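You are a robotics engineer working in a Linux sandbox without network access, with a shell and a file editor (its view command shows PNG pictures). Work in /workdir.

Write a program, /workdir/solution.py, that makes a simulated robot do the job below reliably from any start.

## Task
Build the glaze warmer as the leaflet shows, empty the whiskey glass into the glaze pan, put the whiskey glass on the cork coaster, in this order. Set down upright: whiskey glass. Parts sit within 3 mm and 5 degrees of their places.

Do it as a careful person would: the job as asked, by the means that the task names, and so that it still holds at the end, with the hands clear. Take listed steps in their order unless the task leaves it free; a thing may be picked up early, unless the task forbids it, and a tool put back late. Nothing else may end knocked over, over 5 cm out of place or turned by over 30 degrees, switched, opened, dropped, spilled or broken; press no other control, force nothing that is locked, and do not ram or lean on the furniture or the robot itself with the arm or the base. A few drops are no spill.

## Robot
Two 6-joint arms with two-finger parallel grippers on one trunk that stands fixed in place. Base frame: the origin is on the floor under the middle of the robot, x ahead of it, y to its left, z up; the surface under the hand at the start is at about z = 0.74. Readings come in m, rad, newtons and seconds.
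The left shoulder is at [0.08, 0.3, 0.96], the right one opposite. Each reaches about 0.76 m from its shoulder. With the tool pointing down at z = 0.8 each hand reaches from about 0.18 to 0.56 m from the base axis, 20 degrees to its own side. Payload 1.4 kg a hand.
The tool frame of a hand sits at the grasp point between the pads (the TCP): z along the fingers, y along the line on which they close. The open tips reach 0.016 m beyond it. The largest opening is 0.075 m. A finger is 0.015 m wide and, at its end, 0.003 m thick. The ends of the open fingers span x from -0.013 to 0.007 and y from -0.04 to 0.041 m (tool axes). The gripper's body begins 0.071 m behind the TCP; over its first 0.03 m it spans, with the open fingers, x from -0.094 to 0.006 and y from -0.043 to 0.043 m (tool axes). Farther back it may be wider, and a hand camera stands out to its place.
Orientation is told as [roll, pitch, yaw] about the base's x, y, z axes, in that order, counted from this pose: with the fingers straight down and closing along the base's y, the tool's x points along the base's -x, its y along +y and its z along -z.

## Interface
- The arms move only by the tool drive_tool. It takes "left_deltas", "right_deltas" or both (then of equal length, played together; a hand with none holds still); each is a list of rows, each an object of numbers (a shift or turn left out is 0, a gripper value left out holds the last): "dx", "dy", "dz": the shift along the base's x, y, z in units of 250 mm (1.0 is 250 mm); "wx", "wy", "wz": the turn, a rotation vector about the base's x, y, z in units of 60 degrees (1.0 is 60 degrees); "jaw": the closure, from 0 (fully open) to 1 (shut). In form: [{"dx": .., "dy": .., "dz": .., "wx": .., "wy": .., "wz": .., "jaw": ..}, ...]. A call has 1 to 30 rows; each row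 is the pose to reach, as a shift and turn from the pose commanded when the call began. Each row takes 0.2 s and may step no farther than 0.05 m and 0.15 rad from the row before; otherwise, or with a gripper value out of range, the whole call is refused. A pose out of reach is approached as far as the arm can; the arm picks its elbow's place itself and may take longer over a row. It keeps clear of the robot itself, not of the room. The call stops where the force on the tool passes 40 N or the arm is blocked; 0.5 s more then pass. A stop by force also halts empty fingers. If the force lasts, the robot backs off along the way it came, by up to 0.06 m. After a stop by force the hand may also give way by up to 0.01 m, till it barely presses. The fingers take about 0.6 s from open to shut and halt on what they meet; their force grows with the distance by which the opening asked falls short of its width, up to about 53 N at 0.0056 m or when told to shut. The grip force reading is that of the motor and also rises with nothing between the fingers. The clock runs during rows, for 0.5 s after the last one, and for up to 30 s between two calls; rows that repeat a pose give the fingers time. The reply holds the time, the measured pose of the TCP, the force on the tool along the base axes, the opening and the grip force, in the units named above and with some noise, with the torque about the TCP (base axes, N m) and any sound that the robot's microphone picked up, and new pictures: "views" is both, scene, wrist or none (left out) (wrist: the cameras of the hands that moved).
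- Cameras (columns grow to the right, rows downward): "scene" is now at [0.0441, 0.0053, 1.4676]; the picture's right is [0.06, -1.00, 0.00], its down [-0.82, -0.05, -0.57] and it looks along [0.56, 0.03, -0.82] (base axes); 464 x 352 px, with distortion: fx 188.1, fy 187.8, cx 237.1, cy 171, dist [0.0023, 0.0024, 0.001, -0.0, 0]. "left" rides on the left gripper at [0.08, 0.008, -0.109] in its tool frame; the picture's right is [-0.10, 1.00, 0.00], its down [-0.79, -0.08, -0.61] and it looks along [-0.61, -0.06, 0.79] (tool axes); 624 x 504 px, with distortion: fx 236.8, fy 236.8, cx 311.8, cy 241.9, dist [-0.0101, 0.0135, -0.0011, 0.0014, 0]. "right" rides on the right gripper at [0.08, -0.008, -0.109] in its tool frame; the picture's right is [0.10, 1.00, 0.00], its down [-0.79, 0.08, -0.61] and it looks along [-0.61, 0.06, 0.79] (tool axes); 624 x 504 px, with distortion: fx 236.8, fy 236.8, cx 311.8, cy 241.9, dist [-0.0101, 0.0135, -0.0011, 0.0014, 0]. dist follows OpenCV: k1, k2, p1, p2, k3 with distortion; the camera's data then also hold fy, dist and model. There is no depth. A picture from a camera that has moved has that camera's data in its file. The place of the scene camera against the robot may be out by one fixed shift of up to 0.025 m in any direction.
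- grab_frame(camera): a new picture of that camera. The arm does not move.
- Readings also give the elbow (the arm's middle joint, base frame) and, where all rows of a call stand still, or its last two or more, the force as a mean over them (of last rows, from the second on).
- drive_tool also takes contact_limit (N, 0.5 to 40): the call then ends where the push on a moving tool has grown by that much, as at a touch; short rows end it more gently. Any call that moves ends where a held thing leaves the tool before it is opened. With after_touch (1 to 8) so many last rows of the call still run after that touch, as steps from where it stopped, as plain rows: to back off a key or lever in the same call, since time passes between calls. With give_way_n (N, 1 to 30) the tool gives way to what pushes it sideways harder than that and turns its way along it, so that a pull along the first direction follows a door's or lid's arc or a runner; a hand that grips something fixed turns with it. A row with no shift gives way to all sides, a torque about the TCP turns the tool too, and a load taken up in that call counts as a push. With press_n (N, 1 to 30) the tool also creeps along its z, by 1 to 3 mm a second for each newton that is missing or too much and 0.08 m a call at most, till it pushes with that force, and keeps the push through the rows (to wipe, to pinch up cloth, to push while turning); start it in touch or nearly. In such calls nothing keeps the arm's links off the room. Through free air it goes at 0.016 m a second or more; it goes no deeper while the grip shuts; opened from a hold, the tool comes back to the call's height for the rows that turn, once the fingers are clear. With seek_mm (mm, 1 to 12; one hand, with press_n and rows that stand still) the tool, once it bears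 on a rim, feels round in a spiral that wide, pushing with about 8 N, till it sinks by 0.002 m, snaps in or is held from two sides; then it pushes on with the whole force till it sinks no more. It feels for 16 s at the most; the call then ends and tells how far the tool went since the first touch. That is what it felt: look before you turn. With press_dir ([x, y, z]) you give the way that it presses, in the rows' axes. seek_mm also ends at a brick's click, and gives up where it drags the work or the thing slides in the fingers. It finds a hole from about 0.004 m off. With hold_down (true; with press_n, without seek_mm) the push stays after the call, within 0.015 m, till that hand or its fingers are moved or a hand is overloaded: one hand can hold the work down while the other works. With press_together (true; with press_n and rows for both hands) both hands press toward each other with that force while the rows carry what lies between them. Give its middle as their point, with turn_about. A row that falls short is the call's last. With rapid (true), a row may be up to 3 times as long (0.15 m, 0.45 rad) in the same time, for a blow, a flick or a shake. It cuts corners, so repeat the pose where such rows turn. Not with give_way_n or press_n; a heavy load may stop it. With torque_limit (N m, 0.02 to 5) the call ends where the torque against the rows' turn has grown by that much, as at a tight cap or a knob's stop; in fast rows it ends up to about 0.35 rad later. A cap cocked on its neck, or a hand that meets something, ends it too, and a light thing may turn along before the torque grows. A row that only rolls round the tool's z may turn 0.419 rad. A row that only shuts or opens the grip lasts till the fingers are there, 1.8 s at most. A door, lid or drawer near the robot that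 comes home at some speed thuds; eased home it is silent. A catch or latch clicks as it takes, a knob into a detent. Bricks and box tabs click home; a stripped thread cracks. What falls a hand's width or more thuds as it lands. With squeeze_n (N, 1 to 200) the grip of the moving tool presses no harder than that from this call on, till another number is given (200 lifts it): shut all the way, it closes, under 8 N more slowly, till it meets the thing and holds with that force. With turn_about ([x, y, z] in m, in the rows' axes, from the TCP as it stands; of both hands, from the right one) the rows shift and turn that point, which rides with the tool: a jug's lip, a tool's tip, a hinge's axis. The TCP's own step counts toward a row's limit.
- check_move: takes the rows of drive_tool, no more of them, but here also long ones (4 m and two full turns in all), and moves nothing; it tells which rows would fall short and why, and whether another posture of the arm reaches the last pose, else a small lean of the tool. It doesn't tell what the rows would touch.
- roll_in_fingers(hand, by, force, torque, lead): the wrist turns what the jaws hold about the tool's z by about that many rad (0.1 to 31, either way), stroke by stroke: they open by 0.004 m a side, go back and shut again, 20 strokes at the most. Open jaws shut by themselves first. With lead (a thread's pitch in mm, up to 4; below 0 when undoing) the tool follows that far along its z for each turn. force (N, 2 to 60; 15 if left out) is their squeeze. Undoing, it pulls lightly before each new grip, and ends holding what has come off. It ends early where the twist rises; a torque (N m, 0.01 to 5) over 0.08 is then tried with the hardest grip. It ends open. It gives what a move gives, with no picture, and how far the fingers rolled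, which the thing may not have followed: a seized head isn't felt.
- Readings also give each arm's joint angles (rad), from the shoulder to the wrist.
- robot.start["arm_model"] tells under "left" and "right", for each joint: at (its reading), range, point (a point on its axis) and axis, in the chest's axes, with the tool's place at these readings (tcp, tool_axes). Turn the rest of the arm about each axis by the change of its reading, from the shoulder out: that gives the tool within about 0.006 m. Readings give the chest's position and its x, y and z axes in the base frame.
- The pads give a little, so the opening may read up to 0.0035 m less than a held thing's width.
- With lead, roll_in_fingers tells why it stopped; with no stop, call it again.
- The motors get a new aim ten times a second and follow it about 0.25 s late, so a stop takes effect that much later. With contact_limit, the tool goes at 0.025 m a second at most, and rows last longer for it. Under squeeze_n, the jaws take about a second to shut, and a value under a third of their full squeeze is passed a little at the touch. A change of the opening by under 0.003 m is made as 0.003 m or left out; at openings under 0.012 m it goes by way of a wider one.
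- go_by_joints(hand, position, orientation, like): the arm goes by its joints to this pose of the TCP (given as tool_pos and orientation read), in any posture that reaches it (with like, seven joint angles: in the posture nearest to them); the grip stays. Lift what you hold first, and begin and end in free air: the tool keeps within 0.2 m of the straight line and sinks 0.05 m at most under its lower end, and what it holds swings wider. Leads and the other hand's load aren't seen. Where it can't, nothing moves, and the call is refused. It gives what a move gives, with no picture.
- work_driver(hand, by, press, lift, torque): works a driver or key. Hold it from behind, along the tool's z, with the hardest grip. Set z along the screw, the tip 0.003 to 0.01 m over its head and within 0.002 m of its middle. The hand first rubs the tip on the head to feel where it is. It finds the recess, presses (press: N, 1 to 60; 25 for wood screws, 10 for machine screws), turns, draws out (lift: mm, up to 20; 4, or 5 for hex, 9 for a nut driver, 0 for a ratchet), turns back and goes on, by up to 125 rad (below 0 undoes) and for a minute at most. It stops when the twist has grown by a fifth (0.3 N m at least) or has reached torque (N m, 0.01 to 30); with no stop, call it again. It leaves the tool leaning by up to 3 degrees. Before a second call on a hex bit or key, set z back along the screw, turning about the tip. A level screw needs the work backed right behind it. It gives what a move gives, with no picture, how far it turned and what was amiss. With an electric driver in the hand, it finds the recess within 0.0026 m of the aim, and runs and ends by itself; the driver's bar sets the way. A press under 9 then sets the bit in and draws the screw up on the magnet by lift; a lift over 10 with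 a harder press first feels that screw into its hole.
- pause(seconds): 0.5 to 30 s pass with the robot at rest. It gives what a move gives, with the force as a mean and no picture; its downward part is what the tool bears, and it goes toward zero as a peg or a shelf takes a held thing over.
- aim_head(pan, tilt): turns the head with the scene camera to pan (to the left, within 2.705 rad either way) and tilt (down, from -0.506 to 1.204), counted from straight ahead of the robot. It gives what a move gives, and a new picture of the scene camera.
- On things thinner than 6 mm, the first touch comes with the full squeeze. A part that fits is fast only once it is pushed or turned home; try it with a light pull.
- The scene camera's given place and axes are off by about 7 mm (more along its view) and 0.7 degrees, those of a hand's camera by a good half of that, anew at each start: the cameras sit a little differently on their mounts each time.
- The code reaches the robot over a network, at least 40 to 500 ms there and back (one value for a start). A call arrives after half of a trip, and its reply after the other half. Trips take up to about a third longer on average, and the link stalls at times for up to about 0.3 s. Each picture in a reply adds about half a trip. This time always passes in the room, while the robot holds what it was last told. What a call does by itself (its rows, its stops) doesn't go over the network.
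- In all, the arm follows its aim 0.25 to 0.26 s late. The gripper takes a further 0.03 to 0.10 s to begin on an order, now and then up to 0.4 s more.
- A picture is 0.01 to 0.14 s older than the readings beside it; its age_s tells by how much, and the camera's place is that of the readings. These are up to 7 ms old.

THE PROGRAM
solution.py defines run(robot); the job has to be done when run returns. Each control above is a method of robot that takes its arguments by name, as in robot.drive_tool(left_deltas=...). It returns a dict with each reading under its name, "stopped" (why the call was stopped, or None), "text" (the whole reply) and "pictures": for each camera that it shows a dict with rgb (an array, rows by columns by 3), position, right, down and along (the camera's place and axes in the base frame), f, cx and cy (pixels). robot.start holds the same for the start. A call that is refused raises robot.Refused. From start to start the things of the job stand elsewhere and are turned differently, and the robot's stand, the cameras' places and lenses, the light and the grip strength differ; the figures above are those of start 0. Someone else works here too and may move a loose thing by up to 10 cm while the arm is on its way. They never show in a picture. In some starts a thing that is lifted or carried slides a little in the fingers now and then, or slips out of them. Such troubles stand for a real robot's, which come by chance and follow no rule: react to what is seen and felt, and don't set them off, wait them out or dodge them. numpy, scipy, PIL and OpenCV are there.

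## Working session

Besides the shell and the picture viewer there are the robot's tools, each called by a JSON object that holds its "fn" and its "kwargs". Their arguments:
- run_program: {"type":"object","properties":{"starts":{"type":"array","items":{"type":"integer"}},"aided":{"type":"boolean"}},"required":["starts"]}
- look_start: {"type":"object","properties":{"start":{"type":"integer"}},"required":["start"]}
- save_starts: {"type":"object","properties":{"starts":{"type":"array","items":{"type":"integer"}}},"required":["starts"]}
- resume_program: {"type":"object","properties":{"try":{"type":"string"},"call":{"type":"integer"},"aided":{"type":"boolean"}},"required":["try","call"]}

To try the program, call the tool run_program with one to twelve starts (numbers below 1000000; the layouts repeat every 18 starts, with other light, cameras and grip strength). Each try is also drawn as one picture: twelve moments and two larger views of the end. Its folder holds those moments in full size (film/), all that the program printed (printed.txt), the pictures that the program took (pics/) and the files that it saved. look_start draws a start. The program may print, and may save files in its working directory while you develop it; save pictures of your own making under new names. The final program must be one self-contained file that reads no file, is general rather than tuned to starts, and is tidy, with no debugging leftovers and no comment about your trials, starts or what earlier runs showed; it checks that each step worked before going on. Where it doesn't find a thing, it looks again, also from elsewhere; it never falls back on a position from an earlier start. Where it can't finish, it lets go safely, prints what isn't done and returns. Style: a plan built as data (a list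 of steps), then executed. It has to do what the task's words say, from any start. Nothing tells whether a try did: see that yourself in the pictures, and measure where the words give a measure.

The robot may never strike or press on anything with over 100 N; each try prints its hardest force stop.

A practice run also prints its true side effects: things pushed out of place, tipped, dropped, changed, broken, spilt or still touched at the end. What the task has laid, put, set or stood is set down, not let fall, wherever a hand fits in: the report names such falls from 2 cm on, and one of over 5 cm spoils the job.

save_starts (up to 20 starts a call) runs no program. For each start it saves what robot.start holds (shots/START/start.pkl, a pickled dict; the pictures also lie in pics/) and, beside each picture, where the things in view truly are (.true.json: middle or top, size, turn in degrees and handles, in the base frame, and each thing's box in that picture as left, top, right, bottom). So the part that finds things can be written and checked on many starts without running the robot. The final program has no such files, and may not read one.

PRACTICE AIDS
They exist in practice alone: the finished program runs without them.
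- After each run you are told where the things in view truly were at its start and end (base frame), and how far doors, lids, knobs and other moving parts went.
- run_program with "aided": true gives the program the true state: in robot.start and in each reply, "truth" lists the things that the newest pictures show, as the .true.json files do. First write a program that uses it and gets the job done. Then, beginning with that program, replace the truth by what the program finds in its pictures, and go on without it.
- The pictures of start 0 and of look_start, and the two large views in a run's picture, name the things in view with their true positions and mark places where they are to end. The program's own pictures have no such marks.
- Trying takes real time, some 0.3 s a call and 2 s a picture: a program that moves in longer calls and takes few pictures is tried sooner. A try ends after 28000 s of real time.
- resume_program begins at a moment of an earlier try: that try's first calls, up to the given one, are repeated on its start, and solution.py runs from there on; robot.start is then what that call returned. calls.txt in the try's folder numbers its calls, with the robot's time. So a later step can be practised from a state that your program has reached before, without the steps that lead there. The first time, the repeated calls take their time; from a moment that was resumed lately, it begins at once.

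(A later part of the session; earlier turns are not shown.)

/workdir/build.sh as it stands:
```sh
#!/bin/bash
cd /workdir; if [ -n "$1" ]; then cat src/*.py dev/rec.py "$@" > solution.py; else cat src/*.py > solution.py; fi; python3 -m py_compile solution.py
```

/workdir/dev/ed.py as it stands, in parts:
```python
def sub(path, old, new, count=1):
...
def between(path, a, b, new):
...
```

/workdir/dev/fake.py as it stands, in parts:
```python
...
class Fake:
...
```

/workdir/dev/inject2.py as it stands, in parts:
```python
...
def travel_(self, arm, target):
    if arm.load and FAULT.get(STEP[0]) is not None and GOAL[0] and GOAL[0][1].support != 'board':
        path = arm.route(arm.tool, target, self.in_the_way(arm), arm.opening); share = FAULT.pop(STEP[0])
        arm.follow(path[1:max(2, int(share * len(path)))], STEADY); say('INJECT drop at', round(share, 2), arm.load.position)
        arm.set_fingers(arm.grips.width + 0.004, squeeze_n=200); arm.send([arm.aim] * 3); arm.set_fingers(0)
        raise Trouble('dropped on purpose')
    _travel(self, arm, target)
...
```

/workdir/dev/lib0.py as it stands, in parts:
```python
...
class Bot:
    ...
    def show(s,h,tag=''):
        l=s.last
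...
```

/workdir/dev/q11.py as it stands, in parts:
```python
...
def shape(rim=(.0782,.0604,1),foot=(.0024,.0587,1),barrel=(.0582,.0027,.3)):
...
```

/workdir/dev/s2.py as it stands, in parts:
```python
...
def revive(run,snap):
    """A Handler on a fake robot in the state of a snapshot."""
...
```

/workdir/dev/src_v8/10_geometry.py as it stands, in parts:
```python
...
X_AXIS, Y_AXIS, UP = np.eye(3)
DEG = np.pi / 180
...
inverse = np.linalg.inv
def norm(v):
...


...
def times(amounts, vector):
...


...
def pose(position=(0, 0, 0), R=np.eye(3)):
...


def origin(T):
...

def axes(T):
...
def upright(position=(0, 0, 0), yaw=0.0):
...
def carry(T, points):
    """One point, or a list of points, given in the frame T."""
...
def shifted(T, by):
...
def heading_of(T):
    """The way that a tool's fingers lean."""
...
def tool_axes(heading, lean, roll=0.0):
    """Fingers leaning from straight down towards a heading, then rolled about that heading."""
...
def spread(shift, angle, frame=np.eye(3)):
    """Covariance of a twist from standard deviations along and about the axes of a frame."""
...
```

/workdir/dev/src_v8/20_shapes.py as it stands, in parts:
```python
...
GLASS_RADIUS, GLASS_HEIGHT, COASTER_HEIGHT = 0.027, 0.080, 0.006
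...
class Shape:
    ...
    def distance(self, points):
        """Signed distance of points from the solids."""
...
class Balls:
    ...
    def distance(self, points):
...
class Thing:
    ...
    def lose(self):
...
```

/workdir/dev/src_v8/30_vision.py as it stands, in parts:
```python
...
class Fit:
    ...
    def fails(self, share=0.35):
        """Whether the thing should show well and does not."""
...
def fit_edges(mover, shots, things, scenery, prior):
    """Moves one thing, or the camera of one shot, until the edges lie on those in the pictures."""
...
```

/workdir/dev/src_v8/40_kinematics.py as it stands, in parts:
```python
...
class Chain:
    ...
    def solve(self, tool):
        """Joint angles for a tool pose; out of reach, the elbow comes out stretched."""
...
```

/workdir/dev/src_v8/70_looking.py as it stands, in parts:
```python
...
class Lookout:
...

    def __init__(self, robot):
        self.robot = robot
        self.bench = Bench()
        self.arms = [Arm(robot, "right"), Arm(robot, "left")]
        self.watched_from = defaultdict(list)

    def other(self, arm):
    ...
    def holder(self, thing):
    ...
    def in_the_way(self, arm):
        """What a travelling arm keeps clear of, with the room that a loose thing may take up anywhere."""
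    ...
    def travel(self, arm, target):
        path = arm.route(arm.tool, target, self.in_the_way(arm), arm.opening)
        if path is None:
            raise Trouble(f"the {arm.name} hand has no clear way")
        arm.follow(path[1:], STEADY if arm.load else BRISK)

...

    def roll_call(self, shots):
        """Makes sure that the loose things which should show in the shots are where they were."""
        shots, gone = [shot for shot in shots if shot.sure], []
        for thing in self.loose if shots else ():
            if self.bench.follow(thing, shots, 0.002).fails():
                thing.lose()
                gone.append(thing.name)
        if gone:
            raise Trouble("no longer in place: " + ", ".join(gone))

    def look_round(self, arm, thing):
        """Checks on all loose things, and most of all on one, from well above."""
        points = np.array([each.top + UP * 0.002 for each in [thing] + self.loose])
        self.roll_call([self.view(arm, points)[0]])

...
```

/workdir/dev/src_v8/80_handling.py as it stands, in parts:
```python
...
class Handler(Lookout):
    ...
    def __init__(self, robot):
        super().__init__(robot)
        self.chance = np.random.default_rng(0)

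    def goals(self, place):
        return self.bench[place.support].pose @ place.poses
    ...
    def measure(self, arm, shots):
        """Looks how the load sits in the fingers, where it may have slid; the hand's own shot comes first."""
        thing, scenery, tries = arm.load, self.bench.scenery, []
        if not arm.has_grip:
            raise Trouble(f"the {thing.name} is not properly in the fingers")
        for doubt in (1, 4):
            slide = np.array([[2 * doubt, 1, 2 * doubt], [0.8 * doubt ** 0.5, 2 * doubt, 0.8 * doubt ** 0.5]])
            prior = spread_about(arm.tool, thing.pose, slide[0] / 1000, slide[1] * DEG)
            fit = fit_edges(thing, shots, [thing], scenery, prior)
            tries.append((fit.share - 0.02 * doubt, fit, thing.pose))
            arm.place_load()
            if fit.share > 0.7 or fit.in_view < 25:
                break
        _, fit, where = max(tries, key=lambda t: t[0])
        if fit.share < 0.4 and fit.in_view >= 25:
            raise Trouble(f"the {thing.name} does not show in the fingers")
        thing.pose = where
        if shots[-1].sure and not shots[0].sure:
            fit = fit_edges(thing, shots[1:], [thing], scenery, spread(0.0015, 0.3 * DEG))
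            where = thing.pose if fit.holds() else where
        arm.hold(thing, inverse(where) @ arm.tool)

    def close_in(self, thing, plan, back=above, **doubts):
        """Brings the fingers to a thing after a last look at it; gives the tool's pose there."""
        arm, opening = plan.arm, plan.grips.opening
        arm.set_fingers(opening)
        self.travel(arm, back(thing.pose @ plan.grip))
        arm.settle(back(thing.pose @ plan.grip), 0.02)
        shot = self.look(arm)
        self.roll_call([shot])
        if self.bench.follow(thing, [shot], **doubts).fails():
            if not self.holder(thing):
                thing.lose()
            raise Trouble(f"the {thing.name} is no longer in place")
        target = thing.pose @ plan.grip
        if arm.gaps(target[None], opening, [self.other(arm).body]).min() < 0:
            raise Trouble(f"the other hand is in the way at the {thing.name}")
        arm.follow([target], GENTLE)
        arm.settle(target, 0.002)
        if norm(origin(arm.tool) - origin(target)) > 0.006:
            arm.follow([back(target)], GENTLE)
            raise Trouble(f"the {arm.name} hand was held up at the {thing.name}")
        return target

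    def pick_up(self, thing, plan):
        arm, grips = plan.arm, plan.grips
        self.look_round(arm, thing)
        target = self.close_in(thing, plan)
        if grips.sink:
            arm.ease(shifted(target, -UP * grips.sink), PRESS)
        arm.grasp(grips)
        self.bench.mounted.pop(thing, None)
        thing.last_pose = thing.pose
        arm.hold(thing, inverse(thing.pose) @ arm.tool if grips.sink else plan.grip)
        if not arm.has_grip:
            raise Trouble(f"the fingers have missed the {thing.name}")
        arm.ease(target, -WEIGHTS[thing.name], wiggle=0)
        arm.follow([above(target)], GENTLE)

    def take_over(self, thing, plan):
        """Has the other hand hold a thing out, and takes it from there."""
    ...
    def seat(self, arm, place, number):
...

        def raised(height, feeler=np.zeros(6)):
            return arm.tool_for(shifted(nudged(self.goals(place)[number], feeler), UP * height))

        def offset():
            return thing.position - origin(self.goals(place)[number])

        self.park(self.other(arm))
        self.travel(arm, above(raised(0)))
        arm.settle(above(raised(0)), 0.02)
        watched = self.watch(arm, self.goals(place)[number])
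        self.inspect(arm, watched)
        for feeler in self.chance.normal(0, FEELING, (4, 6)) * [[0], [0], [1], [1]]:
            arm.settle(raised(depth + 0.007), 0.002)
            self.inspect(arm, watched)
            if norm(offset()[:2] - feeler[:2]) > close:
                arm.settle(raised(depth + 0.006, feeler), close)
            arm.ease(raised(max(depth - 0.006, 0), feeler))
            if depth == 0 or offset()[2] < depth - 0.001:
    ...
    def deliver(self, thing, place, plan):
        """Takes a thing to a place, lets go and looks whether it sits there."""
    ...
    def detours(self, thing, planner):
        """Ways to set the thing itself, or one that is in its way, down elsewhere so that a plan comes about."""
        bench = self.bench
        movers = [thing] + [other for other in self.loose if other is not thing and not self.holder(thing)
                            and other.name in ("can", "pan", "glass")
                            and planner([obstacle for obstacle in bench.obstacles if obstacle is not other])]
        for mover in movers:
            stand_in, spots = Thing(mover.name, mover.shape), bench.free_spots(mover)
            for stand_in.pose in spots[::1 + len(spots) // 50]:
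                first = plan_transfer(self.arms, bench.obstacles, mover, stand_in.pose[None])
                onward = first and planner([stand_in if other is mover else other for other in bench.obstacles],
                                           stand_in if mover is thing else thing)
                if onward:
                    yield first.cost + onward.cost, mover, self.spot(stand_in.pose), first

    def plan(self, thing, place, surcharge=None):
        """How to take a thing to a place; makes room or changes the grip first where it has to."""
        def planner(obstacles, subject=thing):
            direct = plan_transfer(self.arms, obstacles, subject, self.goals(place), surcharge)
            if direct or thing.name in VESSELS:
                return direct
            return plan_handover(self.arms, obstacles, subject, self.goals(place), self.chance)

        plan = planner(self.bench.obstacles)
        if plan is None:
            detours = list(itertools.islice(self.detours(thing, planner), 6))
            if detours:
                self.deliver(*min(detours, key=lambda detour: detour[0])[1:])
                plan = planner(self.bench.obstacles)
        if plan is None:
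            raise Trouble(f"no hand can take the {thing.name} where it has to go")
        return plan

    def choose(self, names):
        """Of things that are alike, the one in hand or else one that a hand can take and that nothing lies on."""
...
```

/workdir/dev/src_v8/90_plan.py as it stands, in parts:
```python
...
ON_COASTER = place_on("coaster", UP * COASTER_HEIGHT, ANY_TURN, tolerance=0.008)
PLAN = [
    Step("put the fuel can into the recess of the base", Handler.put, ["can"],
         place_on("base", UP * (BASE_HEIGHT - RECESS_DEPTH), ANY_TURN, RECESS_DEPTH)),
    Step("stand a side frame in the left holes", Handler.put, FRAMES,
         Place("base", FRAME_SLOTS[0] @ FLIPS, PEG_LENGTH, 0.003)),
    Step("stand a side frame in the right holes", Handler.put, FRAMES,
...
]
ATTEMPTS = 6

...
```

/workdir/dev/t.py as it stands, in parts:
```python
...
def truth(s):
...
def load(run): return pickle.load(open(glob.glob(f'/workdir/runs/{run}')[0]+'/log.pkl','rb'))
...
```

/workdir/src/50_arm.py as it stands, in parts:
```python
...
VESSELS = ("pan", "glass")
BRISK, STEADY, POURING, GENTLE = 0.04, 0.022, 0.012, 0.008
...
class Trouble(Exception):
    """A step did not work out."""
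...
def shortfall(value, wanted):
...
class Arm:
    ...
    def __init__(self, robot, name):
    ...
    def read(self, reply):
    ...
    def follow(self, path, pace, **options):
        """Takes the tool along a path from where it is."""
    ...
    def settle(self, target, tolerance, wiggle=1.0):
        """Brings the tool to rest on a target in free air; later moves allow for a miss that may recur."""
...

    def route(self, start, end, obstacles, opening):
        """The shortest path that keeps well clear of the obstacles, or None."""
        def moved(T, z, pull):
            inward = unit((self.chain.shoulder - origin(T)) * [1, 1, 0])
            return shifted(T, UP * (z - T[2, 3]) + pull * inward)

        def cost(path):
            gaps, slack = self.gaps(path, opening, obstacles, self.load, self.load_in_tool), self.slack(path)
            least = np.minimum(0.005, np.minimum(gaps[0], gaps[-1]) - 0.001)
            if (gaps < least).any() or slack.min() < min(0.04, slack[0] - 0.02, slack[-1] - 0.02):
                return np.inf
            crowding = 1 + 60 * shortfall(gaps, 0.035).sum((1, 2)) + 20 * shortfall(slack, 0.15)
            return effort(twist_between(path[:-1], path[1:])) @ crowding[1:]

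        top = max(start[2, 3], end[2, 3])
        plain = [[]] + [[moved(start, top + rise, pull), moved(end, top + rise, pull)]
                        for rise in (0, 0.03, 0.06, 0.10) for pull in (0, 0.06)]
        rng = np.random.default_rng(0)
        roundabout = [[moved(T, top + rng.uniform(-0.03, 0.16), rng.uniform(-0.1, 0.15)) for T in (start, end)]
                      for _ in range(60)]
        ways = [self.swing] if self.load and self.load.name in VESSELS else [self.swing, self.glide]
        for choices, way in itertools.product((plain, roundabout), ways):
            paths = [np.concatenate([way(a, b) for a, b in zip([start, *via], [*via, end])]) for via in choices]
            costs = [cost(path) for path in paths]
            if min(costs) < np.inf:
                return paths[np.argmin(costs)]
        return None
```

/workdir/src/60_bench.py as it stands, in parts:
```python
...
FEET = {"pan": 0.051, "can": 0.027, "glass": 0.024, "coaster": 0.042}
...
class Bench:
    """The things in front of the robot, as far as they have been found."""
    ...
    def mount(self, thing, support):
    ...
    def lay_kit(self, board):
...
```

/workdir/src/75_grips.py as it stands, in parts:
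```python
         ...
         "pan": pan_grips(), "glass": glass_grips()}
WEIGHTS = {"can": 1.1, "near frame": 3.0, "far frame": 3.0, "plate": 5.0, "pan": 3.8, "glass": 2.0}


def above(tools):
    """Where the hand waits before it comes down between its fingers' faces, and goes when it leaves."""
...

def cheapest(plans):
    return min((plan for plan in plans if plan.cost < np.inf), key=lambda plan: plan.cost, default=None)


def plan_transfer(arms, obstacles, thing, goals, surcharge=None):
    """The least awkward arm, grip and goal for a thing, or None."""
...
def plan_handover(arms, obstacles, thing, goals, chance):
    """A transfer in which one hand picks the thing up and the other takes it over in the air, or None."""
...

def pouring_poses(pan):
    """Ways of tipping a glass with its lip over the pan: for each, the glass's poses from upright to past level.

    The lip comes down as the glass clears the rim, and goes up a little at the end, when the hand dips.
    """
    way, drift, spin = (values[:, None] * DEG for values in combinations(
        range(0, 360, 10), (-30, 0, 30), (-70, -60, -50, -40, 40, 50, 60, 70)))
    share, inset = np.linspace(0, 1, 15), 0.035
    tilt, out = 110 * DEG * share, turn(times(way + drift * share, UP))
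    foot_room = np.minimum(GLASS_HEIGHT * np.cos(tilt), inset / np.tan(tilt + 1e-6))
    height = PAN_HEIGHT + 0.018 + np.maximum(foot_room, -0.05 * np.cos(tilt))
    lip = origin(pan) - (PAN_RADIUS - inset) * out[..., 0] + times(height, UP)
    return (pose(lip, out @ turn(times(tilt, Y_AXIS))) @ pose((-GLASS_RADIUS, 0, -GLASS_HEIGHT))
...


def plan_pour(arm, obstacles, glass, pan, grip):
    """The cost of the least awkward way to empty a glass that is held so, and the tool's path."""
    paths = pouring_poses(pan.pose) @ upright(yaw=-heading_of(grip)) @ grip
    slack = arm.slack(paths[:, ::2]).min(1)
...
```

```bash
cd /workdir; export OMP_NUM_THREADS=1 OPENBLAS_NUM_THREADS=1; cat > /tmp/e.py <<'E'
exec(open('/workdir/dev/ed.py').read())
# routes
sub('50_arm.py','''    def route(self, start, end, obstacles, opening):
''','''    def route(self, start, end, obstacles, chance):
''')
sub('50_arm.py','''            gaps, slack = self.gaps(path, opening, obstacles, self.load, self.load_in_tool), self.slack(path)
''','''            gaps, slack = self.gaps(path, self.opening, obstacles, self.load, self.load_in_tool), self.slack(path)
''')
between('50_arm.py','''        top = max(start[2, 3], end[2, 3])''',None,'''        def plain():
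            return [[]] + [[moved(start, top + rise, pull), moved(end, top + rise, pull)]
                           for rise in (0, 0.03, 0.06, 0.10) for pull in (0, 0.06)]

        def roundabout():
            for _ in range(100):
                asides = shifted(np.array([start, end]), chance.normal(0, [0.04, 0.04, 0], (2, 3)))
                first, last = (aside if chance.uniform() < 0.5 else T for aside, T in zip(asides, (start, end)))
                tops = [moved(T, top + chance.uniform(-0.03, 0.16), chance.uniform(-0.1, 0.15)) for T in (first, last)]
                yield [first, *tops, last]

        top = max(start[2, 3], end[2, 3])
        ways = [self.swing] if self.load and self.load.name in VESSELS else [self.swing, self.glide]
        for choices, way in itertools.product((plain, roundabout), ways):
            paths = [np.concatenate([way(a, b) for a, b in zip([start, *via], [*via, end])]) for via in choices()]
            costs = [cost(path) for path in paths]
            if min(costs) < np.inf:
                return paths[np.argmin(costs)]
        return None


''')
sub('70_looking.py','self.in_the_way(arm), arm.opening)\n        if path is None','self.in_the_way(arm), self.chance)\n        if path is None')
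sub('70_looking.py','''        self.watched_from = defaultdict(list)
''','''        self.chance = np.random.default_rng(0)
        self.watched_from, self.missed_from = defaultdict(list), defaultdict(list)
''')
sub('80_handling.py','''    def __init__(self, robot):
        super().__init__(robot)
        self.chance = np.random.default_rng(0)

''','')
# false alarms
between('70_looking.py','    def roll_call(self, shots):','    def look_round','''    def is_missing(self, thing, shots, least=0.0, **doubts):
        """Whether a thing fails to show. A view that has once missed it where it was then found does not count."""
        missing = self.bench.follow(thing, shots, least, **doubts).fails()
        view = np.r_[8 * thing.position, shots[-1].eye]
        missing = missing and all(norm(view - earlier) > 0.05 for earlier in self.missed_from[thing])
        if missing and not self.holder(thing):
            self.missed_from[thing].append(view)
            thing.lose()
        return missing

    def roll_call(self, shots):
        """Makes sure that the loose things which should show in the shots are where they were."""
        shots = [shot for shot in shots if shot.sure]
        gone = [thing.name for thing in self.loose if shots and self.is_missing(thing, shots, 0.002)]
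        if gone:
            raise Trouble("no longer in place: " + ", ".join(gone))

''')
sub('80_handling.py','''        if self.bench.follow(thing, [shot], **doubts).fails():
            if not self.holder(thing):
                thing.lose()
''','''        if self.is_missing(thing, [shot], **doubts):
''')
# the pan may turn about its own axis
sub('80_handling.py','''            fit = fit_edges(thing, shots, [thing], scenery, prior)
''','''            prior += spread(0, UP * 3 * DEG * (thing.name == "pan"), axes(thing.pose))
            fit = fit_edges(thing, shots, [thing], scenery, prior)
''')
# lifting under an overhang
sub('80_handling.py','''    def pick_up(self, thing, plan):''','''    def hover(self, arm, tool):
        """Where the hand with its load stops above a pose: lower than usual if something hangs over it."""
        steps = np.linspace(tool, above(tool), 14)
        gaps = arm.gaps(steps, arm.opening, self.bench.obstacles, arm.load, arm.load_in_tool).min((1, 2))
        return steps[(np.minimum(gaps, 0.02) + 0.06 * steps[:, 2, 3]).argmax()]

    def pick_up(self, thing, plan):''')
sub('80_handling.py','''        arm.follow([above(target)], GENTLE)

    def take_over''','''        arm.follow([self.hover(arm, target)], GENTLE)

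    def take_over''')
sub('80_handling.py','''        self.travel(arm, above(raised(0)))
        arm.settle(above(raised(0)), 0.02)
''','''        waiting = self.hover(arm, raised(0))
        self.travel(arm, waiting)
        arm.settle(waiting, 0.02)
''')
# room at the goal
sub('75_grips.py','''def cheapest(plans):''','''def has_room(thing, goal, obstacles):
    """Whether a thing can come down on a goal without meeting anything that could be set aside."""
    skin = carry(shifted(goal, times([0, 0.03], UP)), thing.shape.skin(0.008))
    return all(other.distance(skin).min() > 0.004 for other in obstacles
               if other.name in SET_ASIDE and other.name != thing.name)


def cheapest(plans):''')
sub('75_grips.py','''"pan": 3.8, "glass": 2.0}
''','''"pan": 3.8, "glass": 2.0}
SET_ASIDE = ("can", "pan", "glass")
''')
sub('80_handling.py','other.name in ("can", "pan", "glass")','other.name in SET_ASIDE')
sub('80_handling.py','''            direct = plan_transfer(self.arms, obstacles, subject, self.goals(place), surcharge)
            if direct or thing.name in VESSELS:
                return direct
            return plan_handover(self.arms, obstacles, subject, self.goals(place), self.chance)

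        plan = planner(self.bench.obstacles)
''','''            if not has_room(subject, goals[0], obstacles):
                return None
            direct = plan_transfer(self.arms, obstacles, subject, goals, surcharge)
            if direct or thing.name in VESSELS:
                return direct
            return plan_handover(self.arms, obstacles, subject, goals, self.chance)

        goals = self.goals(place)
        plan = planner(self.bench.obstacles)
''')
sub('80_handling.py','''                self.deliver(*min(detours, key=lambda detour: detour[0])[1:])
''','''                self.deliver(*min(detours, key=lambda detour: detour[0])[1:])
                goals = self.goals(place)
''')
sub('80_handling.py','''                goals = self.goals(place)
''','')
sub('80_handling.py','''        goals = self.goals(place)
        plan = planner(self.bench.obstacles)
''','''        plan = planner(self.bench.obstacles)
''')
sub('80_handling.py','''            if not has_room(subject, goals[0], obstacles):
''','''            goals = self.goals(place)
            if not has_room(subject, goals[0], obstacles):
''')
# pouring height
sub('75_grips.py','def pouring_poses(pan):','def pouring_poses(pan, clearance):')
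sub('75_grips.py','PAN_HEIGHT + 0.018 + np.maximum','PAN_HEIGHT + clearance + np.maximum')
between('75_grips.py','''    paths = pouring_poses(pan.pose) @''',None,'''    for surcharge, clearance in enumerate((0.021, 0.031)):
        paths = pouring_poses(pan.pose, clearance) @ upright(yaw=-heading_of(grip)) @ grip
        slack = arm.slack(paths[:, ::2]).min(1)
        roomiest = np.argsort(-slack)[:80]
        paths, slack = paths[roomiest], slack[roomiest]
        gaps = arm.gaps(paths[:, ::2].reshape(-1, 4, 4), 2 * GLASS_RADIUS, obstacles, glass, inverse(grip))
        gaps = gaps.reshape(len(paths), -1, len(obstacles), 2).min(1)
        costs = surcharge + 3 * (shortfall(slack, 0.3) + shortfall(gaps, np.array([0.03, 0.02])).sum((1, 2)))
        costs[(slack < 0.03) | (gaps.min((1, 2)) < 0.008)] = np.inf
        if costs.min() < np.inf:
            break
    return costs.min(), paths[costs.argmin()]


''')
sub('90_plan.py','ATTEMPTS = 6','ATTEMPTS = 8')
E
python3 /tmp/e.py; sed -i 's/self.in_the_way(arm), arm.opening); share/self.in_the_way(arm), self.chance); share/' dev/inject2.py; grep -n "\.route(" src/*.py dev/*.py | cut -c1-140; ./build.sh dev/full.py; awk 'length>120{print FILENAME": "FNR": "length}' src/*.py
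cat > /tmp/a.py <<'E'
__name__='x';exec(open('/workdir/dev/s2.py').read())
for run,calls in (('022_start198',(213,247)),('022_start205',(196,209))):
 S=pickle.load(open(f'/workdir/runs/{run}/snaps.pkl','rb'));done=set()
 for k,s in enumerate(S):
  if s['call'] in calls and s['call'] not in done:
    done.add(s['call'])
    L,j=revive(run,k);b=j.bench;glass=b['glass'];arm=j.holder(glass);pan=b['pan'];t=time.time()
    if not arm:
        pl=j.plan(glass,ON_COASTER);arm=pl.arm;tool=glass.pose@pl.grip;arm.load,arm.load_in_tool,arm.opening=glass,inverse(pl.grip),.052
        start=j.hover(arm,tool);print('lift',origin(start)-origin(tool),origin(above(tool))-origin(tool))
    else: start=arm.tool
    c,path=plan_pour(arm,b.obstacles,glass,pan,inverse(arm.load_in_tool));print(run,s['call'],c,origin(path[0]))
    for _ in range(3):
        r=arm.route(start,path[0],j.in_the_way(arm),j.chance);print('  route',None if r is None else (len(r),(arm.gaps(r,arm.opening,b.obstacles,glass,arm.load_in_tool).min((1,2))[::3]*1e3).round().tolist()),round(time.time()-t,1))
E
python3 /tmp/a.py
```

```text
src/70_looking.py:29:        path = arm.route(arm.tool, target, self.in_the_way(arm), self.chance)
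dev/inject.py:10:        path = arm.route(arm.tool, target, self.in_the_way(arm), arm.opening); k = max(2, int(FAULT[1] * len(path))); FAULT
dev/inject2.py:7:        path = arm.route(arm.tool, target, self.in_the_way(arm), self.chance); share = FAULT.pop(STEP[0])
022_start198 213 1.3285115878604694 [ 0.5142 -0.0297  1.0001]
  route (3, [18.0]) 0.5
  route (3, [18.0]) 0.6
  route (3, [18.0]) 0.6
022_start198 247 1.2740273363898273 [0.514  0.0721 1.0007]
  route (9, [15.0, 30.0, 31.0]) 0.3
  route (9, [15.0, 30.0, 31.0]) 0.4
  route (9, [15.0, 30.0, 31.0]) 0.5
lift [-0.      0.      0.0248] [-0.      0.0001  0.0646]
022_start205 196 0.5782314415082979 [ 0.5524 -0.1399  0.99  ]
  route (67, [22.0, 24.0, 10.0, 27.0, 46.0, 65.0, 86.0, 103.0, 103.0, 110.0, 110.0, 117.0, 131.0, 149.0, 171.0, 168.0, 137.0, 108.0, 84.0, 72.0, 41.0, 21.0, 21.0]) 2.5
  route (51, [22.0, 26.0, 17.0, 41.0, 36.0, 40.0, 55.0, 69.0, 93.0, 97.0, 85.0, 85.0, 92.0, 74.0, 52.0, 36.0, 21.0]) 4.0
  route (58, [22.0, 25.0, 12.0, 32.0, 52.0, 61.0, 80.0, 104.0, 122.0, 117.0, 118.0, 101.0, 93.0, 96.0, 90.0, 65.0, 45.0, 31.0, 21.0, 21.0]) 5.5
022_start205 209 0.447726879885389 [ 0.5507 -0.1411  0.9872]
  route (58, [3.0, 13.0, 16.0, 31.0, 43.0, 60.0, 84.0, 114.0, 109.0, 106.0, 106.0, 95.0, 86.0, 82.0, 84.0, 65.0, 39.0, 28.0, 23.0, 21.0]) 1.7
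  route (53, [3.0, 2.0, 20.0, 38.0, 32.0, 40.0, 51.0, 67.0, 87.0, 95.0, 86.0, 83.0, 87.0, 93.0, 66.0, 47.0, 31.0, 21.0]) 3.3
  route (49, [3.0, 12.0, 25.0, 39.0, 55.0, 74.0, 91.0, 79.0, 72.0, 68.0, 60.0, 56.0, 58.0, 59.0, 40.0, 21.0, 21.0]) 4.8
```

```bash
cd /workdir; export OMP_NUM_THREADS=1 OPENBLAS_NUM_THREADS=1; cat > /tmp/e.py <<'E'
exec(open('/workdir/dev/ed.py').read())
sub('50_arm.py','        def cost(path):','        def cost(path, margin):')
sub('50_arm.py','least = np.minimum(0.005, np.minimum','least = np.minimum(margin, np.minimum')
sub('50_arm.py','for choices, way in itertools.product((plain, roundabout), ways):','for margin, choices, way in itertools.product((0.018, 0.005), (plain, roundabout), ways):')
sub('50_arm.py','costs = [cost(path) for path in paths]','costs = [cost(path, margin) for path in paths]')
E
python3 /tmp/e.py; python3 /tmp/a.py | cut -c1-170 | tail -9; cat > /tmp/b.py <<'E'
# offline: for each layout plan all transfers and routes with load, report which kind of route was needed
exec(open('/workdir/dev/t.py').read());exec(open('/workdir/dev/fake.py').read())
_p=itertools.product;LAST=[0]
def prod(*a):
    for i,x in enumerate(_p(*a)):
        if len(a)==3 and a[0]==(0.018,0.005): LAST[0]=(x[0],x[1].__name__[0],x[2].__name__[0])
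        yield x
itertools.product=prod
class P(Handler):
    def go(s,arm,a,b,tag):
        t=time.time();r=arm.route(a,b,s.in_the_way(arm),s.chance)
        if r is None or LAST[0][:2]!=(0.018,'p'): out.append(f'{tag}:{None if r is None else LAST[0]} {time.time()-t:.0f}s')
    def deliver(s,th,place,p,pour=False):
        g=s.goals(place)[p.goal];arm=p.arm
        if p.giving: th.pose=g;return
        park=pose((0.27, arm.side * 0.54, 0.97), tool_axes(arm.side * 40 * DEG, 20 * DEG))
        arm.opening=p.grips.opening;s.go(arm,park,above(th.pose@p.grip),'to '+th.name)
        arm.load,arm.load_in_tool,arm.opening=th,inverse(p.grip),p.grips.width
        a,b=s.hover(arm,th.pose@p.grip),s.hover(arm,g@p.grip)
        for n,x,y in (('lift',a,th.pose@p.grip),('wait',b,g@p.grip)):
            if norm(origin(x)-origin(above(y)))>.001: out.append(f'{n} {th.name} {1e3*(x[2,3]-y[2,3]):.0f}/{1e3*(above(y)[2,3]-y[2,3]):.0f}')
        if pour:
            c,path=plan_pour(arm,s.bench.obstacles,th,s.bench['pan'],p.grip);s.go(arm,a,path[0],'pour');a=path[0];out.append('c%.1f'%c)
        s.go(arm,a,b,th.name);arm.load=None;th.pose=g;arm.opening=p.grips.opening;s.go(arm,above(g@p.grip),park,'from '+th.name)
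    def take(s,th,p): s.deliver(th,ON_COASTER,p,True);raise StopIteration
j=P(Fake(0))
for a in j.arms: a.reading=pose((0.27, a.side * 0.54, 0.97), tool_axes(a.side * 40 * DEG, 20 * DEG));a.angles=a.chain.solve(a.reading)
for s in eval(sys.argv[1]):
    j.bench=b=Bench();T=truth(s);b.lay_kit(T['board'])
    for n in FEET: b[n].pose=T[n]
    n=''
    if s>=18:
        rng=np.random.default_rng(s);n=list(FEET)[s//18%4]
        for _ in range(100):
            a=rng.uniform(0,6.3);Q=shifted(T[n],rng.uniform(.04,.1)*np.array([np.cos(a),np.sin(a),0]))
            if min(o.distance(carry(Q,b[n].shape.skin())).min() for o in b.scenery if o.name not in (n,'board'))>.005 and Q[0,3]>T['board'][0,3]-.17: b[n].pose=Q;break
    out=[];t=time.time()
    for st in [*PLAN[:5],PLAN[6]]:
        try: st.action(j,th:=j.choose(st.things),st.place)
        except Trouble as e: out.append("NONE "+th.name);th.pose=j.goals(st.place)[0];b.mount(th,b[st.place.support])
        except StopIteration: pass
    print(s,n,' | '.join(out),flush=True)
E
cp /tmp/b.py dev/p4.py; (python3 dev/p4.py "range(9)" > /tmp/p1a.txt 2>&1 & python3 dev/p4.py "range(9,18)" > /tmp/p1b.txt 2>&1; wait); cat /tmp/p1a.txt /tmp/p1b.txt | cut -c1-250
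```

```text
lift [-0.      0.      0.0248] [-0.      0.0001  0.0646]
022_start205 196 0.5782314415082979 [ 0.5524 -0.1399  0.99  ]
  route (63, [22.0, 24.0, 33.0, 43.0, 36.0, 45.0, 67.0, 94.0, 105.0, 98.0, 98.0, 108.0, 126.0, 121.0, 126.0, 107.0, 80.0, 57.0, 37.0, 26.0, 21.0]) 1.8
  route (63, [22.0, 24.0, 32.0, 33.0, 50.0, 62.0, 78.0, 101.0, 127.0, 124.0, 133.0, 127.0, 119.0, 119.0, 125.0, 105.0, 77.0, 55.0, 42.0, 22.0, 21.0]) 3.6
  route (59, [22.0, 24.0, 31.0, 35.0, 36.0, 41.0, 59.0, 75.0, 92.0, 102.0, 111.0, 122.0, 139.0, 161.0, 139.0, 109.0, 81.0, 58.0, 36.0, 21.0]) 5.6
022_start205 209 0.447726879885389 [ 0.5507 -0.1411  0.9872]
  route (58, [3.0, 13.0, 16.0, 31.0, 43.0, 60.0, 84.0, 114.0, 109.0, 106.0, 106.0, 95.0, 86.0, 82.0, 84.0, 65.0, 39.0, 28.0, 23.0, 21.0]) 1.7
  route (53, [3.0, 2.0, 20.0, 38.0, 32.0, 40.0, 51.0, 67.0, 87.0, 95.0, 86.0, 83.0, 87.0, 93.0, 66.0, 47.0, 31.0, 21.0]) 3.1
  route (49, [3.0, 12.0, 25.0, 39.0, 55.0, 74.0, 91.0, 79.0, 72.0, 68.0, 60.0, 56.0, 58.0, 59.0, 40.0, 21.0, 21.0]) 4.6
Traceback (most recent call last):
  File "/workdir/dev/p4.py", line 39, in <module>
    try: st.action(j,th:=j.choose(st.things),st.place)
         ~~~~~~~~~^^^^^^^^^^^^^^^^^^^^^^^^^^^^^^^^^^^^
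  File "/workdir/src/80_handling.py", line 232, in put
    self.deliver(thing, place, self.plan(thing, place))
    ~~~~~~~~~~~~^^^^^^^^^^^^^^^^^^^^^^^^^^^^^^^^^^^^^^^
  File "/workdir/dev/p4.py", line 24, in deliver
    s.go(arm,a,b,th.name);arm.load=None;th.pose=g;arm.opening=p.grips.opening;s.go(arm,above(g@p.grip),park,'from '+th.name)
                                                                              ~~~~^^^^^^^^^^^^^^^^^^^^^^^^^^^^^^^^^^^^^^^^^^
  File "/workdir/dev/p4.py", line 11, in go
    t=time.time();r=arm.route(a,b,s.in_the_way(arm),s.chance)
                    ~~~~~~~~~^^^^^^^^^^^^^^^^^^^^^^^^^^^^^^^^
  File "/workdir/src/50_arm.py", line 239, in route
    costs = [cost(path, margin) for path in paths]
             ~~~~^^^^^^^^^^^^^^
  File "/workdir/src/50_arm.py", line 217, in cost
    gaps, slack = self.gaps(path, self.opening, obstacles, self.load, self.load_in_tool), self.slack(path)
                  ~~~~~~~~~^^^^^^^^^^^^^^^^^^^^^^^^^^^^^^^^^^^^^^^^^^^^^^^^^^^^^^^^^^^^^
  File "/workdir/src/50_arm.py", line 180, in gaps
    skin = carry(load_in_tool, gripped.shape.skin())
                               ^^^^^^^^^^^^^
AttributeError: 'NoneType' object has no attribute 'shape'
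Traceback (most recent call last):
  File "/workdir/dev/p4.py", line 39, in <module>
    try: st.action(j,th:=j.choose(st.things),st.place)
         ~~~~~~~~~^^^^^^^^^^^^^^^^^^^^^^^^^^^^^^^^^^^^
  File "/workdir/src/80_handling.py", line 232, in put
    self.deliver(thing, place, self.plan(thing, place))
    ~~~~~~~~~~~~^^^^^^^^^^^^^^^^^^^^^^^^^^^^^^^^^^^^^^^
  File "/workdir/dev/p4.py", line 24, in deliver
    s.go(arm,a,b,th.name);arm.load=None;th.pose=g;arm.opening=p.grips.opening;s.go(arm,above(g@p.grip),park,'from '+th.name)
                                                                              ~~~~^^^^^^^^^^^^^^^^^^^^^^^^^^^^^^^^^^^^^^^^^^
  File "/workdir/dev/p4.py", line 11, in go
    t=time.time();r=arm.route(a,b,s.in_the_way(arm),s.chance)
                    ~~~~~~~~~^^^^^^^^^^^^^^^^^^^^^^^^^^^^^^^^
  File "/workdir/src/50_arm.py", line 239, in route
    costs = [cost(path, margin) for path in paths]
             ~~~~^^^^^^^^^^^^^^
  File "/workdir/src/50_arm.py", line 217, in cost
    gaps, slack = self.gaps(path, self.opening, obstacles, self.load, self.load_in_tool), self.slack(path)
                  ~~~~~~~~~^^^^^^^^^^^^^^^^^^^^^^^^^^^^^^^^^^^^^^^^^^^^^^^^^^^^^^^^^^^^^
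  File "/workdir/src/50_arm.py", line 180, in gaps
    skin = carry(load_in_tool, gripped.shape.skin())
                               ^^^^^^^^^^^^^
AttributeError: 'NoneType' object has no attribute 'shape'
```

```bash
cd /workdir; export OMP_NUM_THREADS=1 OPENBLAS_NUM_THREADS=1; sed -i 's/arm.load=None;/arm.load=arm.load_in_tool=None;/' dev/p4.py; (python3 dev/p4.py "range(9)" > /tmp/p1a.txt 2>&1 & python3 dev/p4.py "range(9,18)" > /tmp/p1b.txt 2>&1; wait); cat /tmp/p1a.txt /tmp/p1b.txt | cut -c1-250 | tail -20
```

```text
Traceback (most recent call last):
  File "/workdir/dev/p4.py", line 39, in <module>
    try: st.action(j,th:=j.choose(st.things),st.place)
                         ~~~~~~~~^^^^^^^^^^^
  File "/workdir/src/80_handling.py", line 229, in choose
    return min(things, key=hindrance) if things[1:] else things[0]
           ~~~^^^^^^^^^^^^^^^^^^^^^^^
  File "/workdir/src/80_handling.py", line 224, in hindrance
    lifted = carry(shifted(thing.pose, UP * 0.01), thing.shape.skin(0.01))
                                                   ~~~~~~~~~~~~~~~~^^^^^^
  File "/workdir/src/20_shapes.py", line 131, in skin
    points.append(centre + combinations(x, y, z).T)
                           ~~~~~~~~~~~~^^^^^^^^^
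  File "/workdir/src/10_geometry.py", line 127, in combinations
    return np.array(list(itertools.product(*choices)), float).T
                    ~~~~^^^^^^^^^^^^^^^^^^^^^^^^^^^^^
  File "/workdir/dev/p4.py", line 6, in prod
    if len(a)==3 and a[0]==(0.018,0.005): LAST[0]=(x[0],x[1].__name__[0],x[2].__name__[0])
                     ^^^^^^^^^^^^^^^^^^^
ValueError: operands could not be broadcast together with shapes (3,) (2,) 
```

```bash
cd /workdir; export OMP_NUM_THREADS=1 OPENBLAS_NUM_THREADS=1; sed -i 's/if len(a)==3 and a\[0\]==(0.018,0.005)/if len(a)==3 and callable(x[1])/' dev/p4.py; (python3 dev/p4.py "range(9)" > /tmp/p1a.txt 2>&1 & python3 dev/p4.py "range(9,18)" > /tmp/p1b.txt 2>&1; wait); cat /tmp/p1a.txt /tmp/p1b.txt | cut -c1-250 | tail -20
```

```text
0  c0.4
1  c0.6
2  c0.6
3  c0.6
4  c0.3
5  c0.5
6  lift glass 49/64 | pour:(0.018, 'r', 's') 2s | c0.3
7  lift glass 39/64 | pour:(0.018, 'r', 's') 2s | c0.4
8  c0.6
9  c0.6
10  c0.8
11  c0.5
12  c1.0
13  c0.3
14  c0.3
15  c0.8
16  c0.6
17  c0.4
```

```bash
cd /workdir; export OMP_NUM_THREADS=1 OPENBLAS_NUM_THREADS=1; ./build.sh dev/full.py; (python3 dev/p4.py "range(18,54)" > /tmp/p1a.txt 2>&1 & python3 dev/p4.py "range(54,90)" > /tmp/p1b.txt 2>&1; wait); cat /tmp/p1a.txt /tmp/p1b.txt | grep "|" | cut -c1-200 | tail -30
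```

```text
24 can lift glass 49/64 | pour:(0.018, 'r', 's') 3s | c0.3
25 can lift glass 39/64 | pour:(0.018, 'r', 's') 2s | c0.4
39 glass lift glass 49/64 | c0.6
42 glass lift glass 39/64 | pour:(0.018, 'r', 's') 1s | c0.4
53 glass to glass:(0.018, 'r', 's') 2s | lift glass 30/64 | pour:None 7s | c0.5
55 coaster c0.6 | from glass:(0.018, 'r', 's') 2s
60 coaster lift glass 49/64 | pour:(0.018, 'r', 's') 3s | c0.3
61 coaster lift glass 34/64 | pour:None 4s | c0.4
78 pan lift glass 49/64 | pour:(0.018, 'r', 's') 2s | c0.3
79 pan lift glass 39/64 | pour:(0.018, 'r', 's') 1s | c0.4
80 pan lift pan 54/58 | pan:(0.018, 'r', 's') 2s | c0.6
87 pan lift pan 54/58 | c0.8
89 pan lift pan 54/58 | c0.4
```

{"fn": "run_program", "kwargs": {"starts": [205,198,209,204,210,211,212,213], "aided": true}}

```text
start 205: the program ran to its end; ended at 715 s after 259 calls; force stops 0; side effects: none; picture: runs/023_start205/film.png
truly, at the start (base frame, m): fuel can middle [0.427, -0.11, 0.772], turned -16.0 degrees; side frame middle [0.358, -0.265, 0.797], turned 0.0 degrees; side frame middle [0.406, -0.265, 0.797], turned 0.0 degrees; top plate middle [0.562, -0.27, 0.774], turned -90.0 degrees; glaze pan middle [0.539, 0.161, 0.794], turned 91.0 degrees; whiskey glass middle [0.422, 0.025, 0.792], turned -105.0 degrees; cork coaster middle [0.363, 0.183, 0.755], turned 68.0 degrees; white prep board middle [0.492, -0.085, 0.754], turned -90.0 degrees; warmer base middle [0.552, -0.085, 0.76], turned -90.0 degrees
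truly, at the end (base frame, m): fuel can middle [0.553, -0.085, 0.778], turned -17.0 degrees; side frame middle [0.552, -0.145, 0.8], turned -90.0 degrees; side frame middle [0.552, -0.025, 0.8], turned -90.0 degrees; top plate middle [0.552, -0.085, 0.837], turned -90.0 degrees; glaze pan middle [0.522, -0.053, 0.877], turned 134.0 degrees; whiskey glass middle [0.365, 0.185, 0.798], turned -65.0 degrees; cork coaster middle [0.363, 0.183, 0.755], turned 68.0 degrees
Trouble trying to set the pan between the plate's pins, handle to the near left: [182] the pan sits off its place
Trouble trying to empty the whiskey glass into the pan: [227] the right hand has no clear way
calls 259 sim time 714.9 cpu 93.3

start 198: the program ran to its end; ended at 787 s after 304 calls; force stops 0; side effects: none; picture: runs/023_start198/film.png
truly, at the start (base frame, m): fuel can middle [0.361, -0.005, 0.772], turned -108.0 degrees; side frame middle [0.308, -0.165, 0.797], turned 0.0 degrees; side frame middle [0.356, -0.165, 0.797], turned 0.0 degrees; top plate middle [0.512, -0.17, 0.774], turned -90.0 degrees; glaze pan middle [0.482, 0.343, 0.784], turned 85.0 degrees; whiskey glass middle [0.303, 0.127, 0.792], turned -143.0 degrees; cork coaster middle [0.294, 0.284, 0.755], turned 160.0 degrees; warmer base middle [0.502, 0.015, 0.76], turned -90.0 degrees; white prep board middle [0.442, 0.015, 0.754], turned -90.0 degrees
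truly, at the end (base frame, m): fuel can middle [0.502, 0.015, 0.778], turned -108.0 degrees; side frame middle [0.502, 0.075, 0.8], turned 90.0 degrees; top plate middle [0.502, 0.015, 0.837], turned -90.0 degrees; glaze pan middle [0.47, 0.047, 0.877], turned 135.0 degrees; whiskey glass middle [0.294, 0.284, 0.798], turned -147.0 degrees; cork coaster middle [0.294, 0.285, 0.755], turned 160.0 degrees
   [165] STOPPED stopped in row 11 (left hand): the held thing left the tool; the commanded pose is now the measured one
Trouble trying to set the pan between the plate's pins, handle to the near left: [165] the left hand was stopped: stopped in row 11 (left hand): the held thing left the tool; the commanded pose is now the measured one
Trouble trying to set the pan between the plate's pins, handle to the near left: [207] the pan sits off its place
   [255] STOPPED stopped in row 11 (right hand): the held thing left the tool; the commanded pose is now the measured one
Trouble trying to empty the whiskey glass into the pan: [255] the right hand was stopped: stopped in row 11 (right hand): the held thing left the tool; the commanded pose is now the measured one
calls 304 sim time 787.0 cpu 94.6

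start 209: the program ran to its end; ended at 669 s after 236 calls; force stops 0; side effects: none; picture: runs/023_start209/film.png
truly, at the start (base frame, m): fuel can middle [0.298, -0.167, 0.772], turned 94.0 degrees; side frame middle [0.308, -0.265, 0.797], turned 0.0 degrees; side frame middle [0.356, -0.265, 0.797], turned 0.0 degrees; top plate middle [0.512, -0.27, 0.774], turned -90.0 degrees; glaze pan middle [0.468, 0.1, 0.794], turned -180.0 degrees; whiskey glass middle [0.327, 0.015, 0.792], turned -90.0 degrees; cork coaster middle [0.287, 0.112, 0.755], turned -70.0 degrees; white prep board middle [0.442, -0.085, 0.754], turned -90.0 degrees; warmer base middle [0.502, -0.085, 0.76], turned -90.0 degrees; glaze warmer leaflet middle [0.743, -0.085, 0.873], turned -88.0 degrees
truly, at the end (base frame, m): fuel can middle [0.501, -0.085, 0.778], turned 104.0 degrees; side frame middle [0.502, -0.145, 0.8], turned -90.0 degrees; side frame middle [0.502, -0.026, 0.8], turned -90.0 degrees; top plate middle [0.502, -0.086, 0.837], turned -90.0 degrees; glaze pan middle [0.472, -0.053, 0.877], turned 134.0 degrees; whiskey glass middle [0.293, 0.114, 0.798], turned -78.0 degrees; cork coaster middle [0.287, 0.113, 0.755], turned -70.0 degrees
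Trouble trying to stand a side frame in the left holes: [51] no longer in place: near frame
calls 236 sim time 669.0 cpu 86.3

start 204: the program ran to its end; ended at 675 s after 245 calls; force stops 0; side effects: none; picture: runs/023_start204/film.png
truly, at the start (base frame, m): fuel can middle [0.308, -0.004, 0.772], turned 0.0 degrees; side frame middle [0.308, -0.215, 0.797], turned 0.0 degrees; side frame middle [0.356, -0.215, 0.797], turned 0.0 degrees; top plate middle [0.512, -0.22, 0.774], turned -90.0 degrees; glaze pan middle [0.5, 0.223, 0.794], turned 100.0 degrees; whiskey glass middle [0.366, 0.109, 0.792], turned -37.0 degrees; cork coaster middle [0.339, 0.23, 0.755], turned 143.0 degrees; white prep board middle [0.442, -0.035, 0.754], turned -90.0 degrees; warmer base middle [0.502, -0.035, 0.76], turned -90.0 degrees
truly, at the end (base frame, m): side frame middle [0.501, -0.095, 0.8], turned -90.0 degrees; side frame middle [0.501, 0.024, 0.8], turned -90.0 degrees; top plate middle [0.501, -0.035, 0.837], turned -90.0 degrees; glaze pan middle [0.47, -0.004, 0.877], turned 136.0 degrees; whiskey glass middle [0.342, 0.231, 0.798], turned 22.0 degrees; cork coaster middle [0.339, 0.23, 0.755], turned 143.0 degrees
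   [140] OUT OF REACH
   [160] STOPPED stopped in row 5 (left hand): the held thing left the tool; the commanded pose is now the measured one
Trouble trying to set the pan between the plate's pins, handle to the near left: [160] the left hand was stopped: stopped in row 5 (left hand): the held thing left the tool; the commanded pose is now the measured one
calls 245 sim time 675.2 cpu 86.6

start 210: the program ran to its end; ended at 780 s after 272 calls; force stops 0; side effects: none; picture: runs/023_start210/film.png
truly, at the start (base frame, m): fuel can middle [0.226, -0.118, 0.772], turned -164.0 degrees; side frame middle [0.258, -0.315, 0.797], turned 0.0 degrees; side frame middle [0.306, -0.315, 0.797], turned 0.0 degrees; top plate middle [0.462, -0.32, 0.774], turned -90.0 degrees; glaze pan middle [0.418, 0.05, 0.794], turned -180.0 degrees; whiskey glass middle [0.227, 0.003, 0.792], turned -150.0 degrees; cork coaster middle [0.27, 0.097, 0.755], turned -90.0 degrees; white prep board middle [0.392, -0.135, 0.754], turned -90.0 degrees; warmer base middle [0.452, -0.135, 0.76], turned -90.0 degrees; glaze warmer leaflet middle [0.709, -0.105, 0.873], turned -84.0 degrees
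truly, at the end (base frame, m): fuel can middle [0.452, -0.135, 0.778], turned -64.0 degrees; side frame middle [0.452, -0.195, 0.8], turned 91.0 degrees; side frame middle [0.452, -0.075, 0.8], turned 91.0 degrees; top plate middle [0.451, -0.135, 0.837], turned -90.0 degrees; glaze pan middle [0.421, -0.104, 0.877], turned 135.0 degrees; whiskey glass middle [0.268, 0.099, 0.798], turned 171.0 degrees; cork coaster middle [0.27, 0.098, 0.755], turned -90.0 degrees
Trouble trying to stand a side frame in the left holes: [109] the far frame does not go into its place
calls 272 sim time 779.7 cpu 85.3

start 211: the program ran to its end; ended at 642 s after 231 calls; force stops 0; side effects: none; picture: runs/023_start211/film.png
truly, at the start (base frame, m): fuel can middle [0.275, -0.139, 0.772], turned -134.0 degrees; side frame middle [0.308, -0.265, 0.797], turned 0.0 degrees; side frame middle [0.356, -0.265, 0.797], turned 0.0 degrees; top plate middle [0.512, -0.27, 0.774], turned -90.0 degrees; glaze pan middle [0.468, 0.1, 0.794], turned -180.0 degrees; whiskey glass middle [0.281, 0.046, 0.792], turned -109.0 degrees; cork coaster middle [0.32, 0.147, 0.755], turned -90.0 degrees; white prep board middle [0.442, -0.085, 0.754], turned -90.0 degrees; warmer base middle [0.502, -0.085, 0.76], turned -90.0 degrees; glaze warmer leaflet middle [0.738, -0.087, 0.873], turned -91.0 degrees
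truly, at the end (base frame, m): side frame middle [0.502, -0.145, 0.8], turned -90.0 degrees; side frame middle [0.501, -0.025, 0.8], turned -90.0 degrees; top plate middle [0.502, -0.084, 0.837], turned -90.0 degrees; glaze pan middle [0.471, -0.055, 0.877], turned 136.0 degrees; whiskey glass middle [0.32, 0.148, 0.798], turned -109.0 degrees; cork coaster middle [0.32, 0.147, 0.755], turned -90.0 degrees
calls 231 sim time 641.8 cpu 76.9

start 212: the program ran to its end; ended at 610 s after 231 calls; force stops 0; side effects: none; picture: runs/023_start212/film.png
truly, at the start (base frame, m): fuel can middle [0.349, -0.049, 0.772], turned 129.0 degrees; side frame middle [0.358, -0.165, 0.797], turned 0.0 degrees; side frame middle [0.406, -0.165, 0.797], turned 0.0 degrees; top plate middle [0.562, -0.17, 0.774], turned -90.0 degrees; glaze pan middle [0.542, 0.289, 0.794], turned 77.0 degrees; whiskey glass middle [0.343, 0.107, 0.792], turned 144.0 degrees; cork coaster middle [0.37, 0.247, 0.755], turned -90.0 degrees; white prep board middle [0.492, 0.015, 0.754], turned -90.0 degrees; warmer base middle [0.552, 0.015, 0.76], turned -90.0 degrees
truly, at the end (base frame, m): fuel can middle [0.553, 0.015, 0.778], turned 129.0 degrees; side frame middle [0.551, -0.045, 0.8], turned -90.0 degrees; side frame middle [0.552, 0.075, 0.8], turned 90.0 degrees; top plate middle [0.552, 0.014, 0.837], turned -90.0 degrees; glaze pan middle [0.519, 0.046, 0.877], turned 137.0 degrees; whiskey glass middle [0.372, 0.25, 0.798], turned 145.0 degrees; cork coaster middle [0.37, 0.247, 0.755], turned -90.0 degrees
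calls 231 sim time 609.5 cpu 81.6

start 213: the program ran to its end; ended at 582 s after 223 calls; force stops 0; side effects: none; picture: runs/023_start213/film.png
truly, at the start (base frame, m): fuel can middle [0.456, -0.054, 0.772], turned -113.0 degrees; side frame middle [0.408, -0.165, 0.797], turned 0.0 degrees; side frame middle [0.456, -0.165, 0.797], turned 0.0 degrees; top plate middle [0.612, -0.17, 0.774], turned -90.0 degrees; glaze pan middle [0.568, 0.2, 0.794], turned -180.0 degrees; whiskey glass middle [0.382, 0.071, 0.792], turned -102.0 degrees; cork coaster middle [0.389, 0.217, 0.755], turned 66.0 degrees; white prep board middle [0.542, 0.015, 0.754], turned -90.0 degrees; warmer base middle [0.602, 0.015, 0.76], turned -90.0 degrees
truly, at the end (base frame, m): fuel can middle [0.602, 0.014, 0.778], turned -73.0 degrees; side frame middle [0.601, -0.045, 0.8], turned -90.0 degrees; side frame middle [0.601, 0.075, 0.8], turned 90.0 degrees; top plate middle [0.601, 0.015, 0.837], turned -90.0 degrees; glaze pan middle [0.574, 0.048, 0.877], turned 132.0 degrees; whiskey glass middle [0.39, 0.217, 0.798], turned 179.0 degrees; cork coaster middle [0.39, 0.216, 0.755], turned 66.0 degrees
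calls 223 sim time 582.4 cpu 83.5
```

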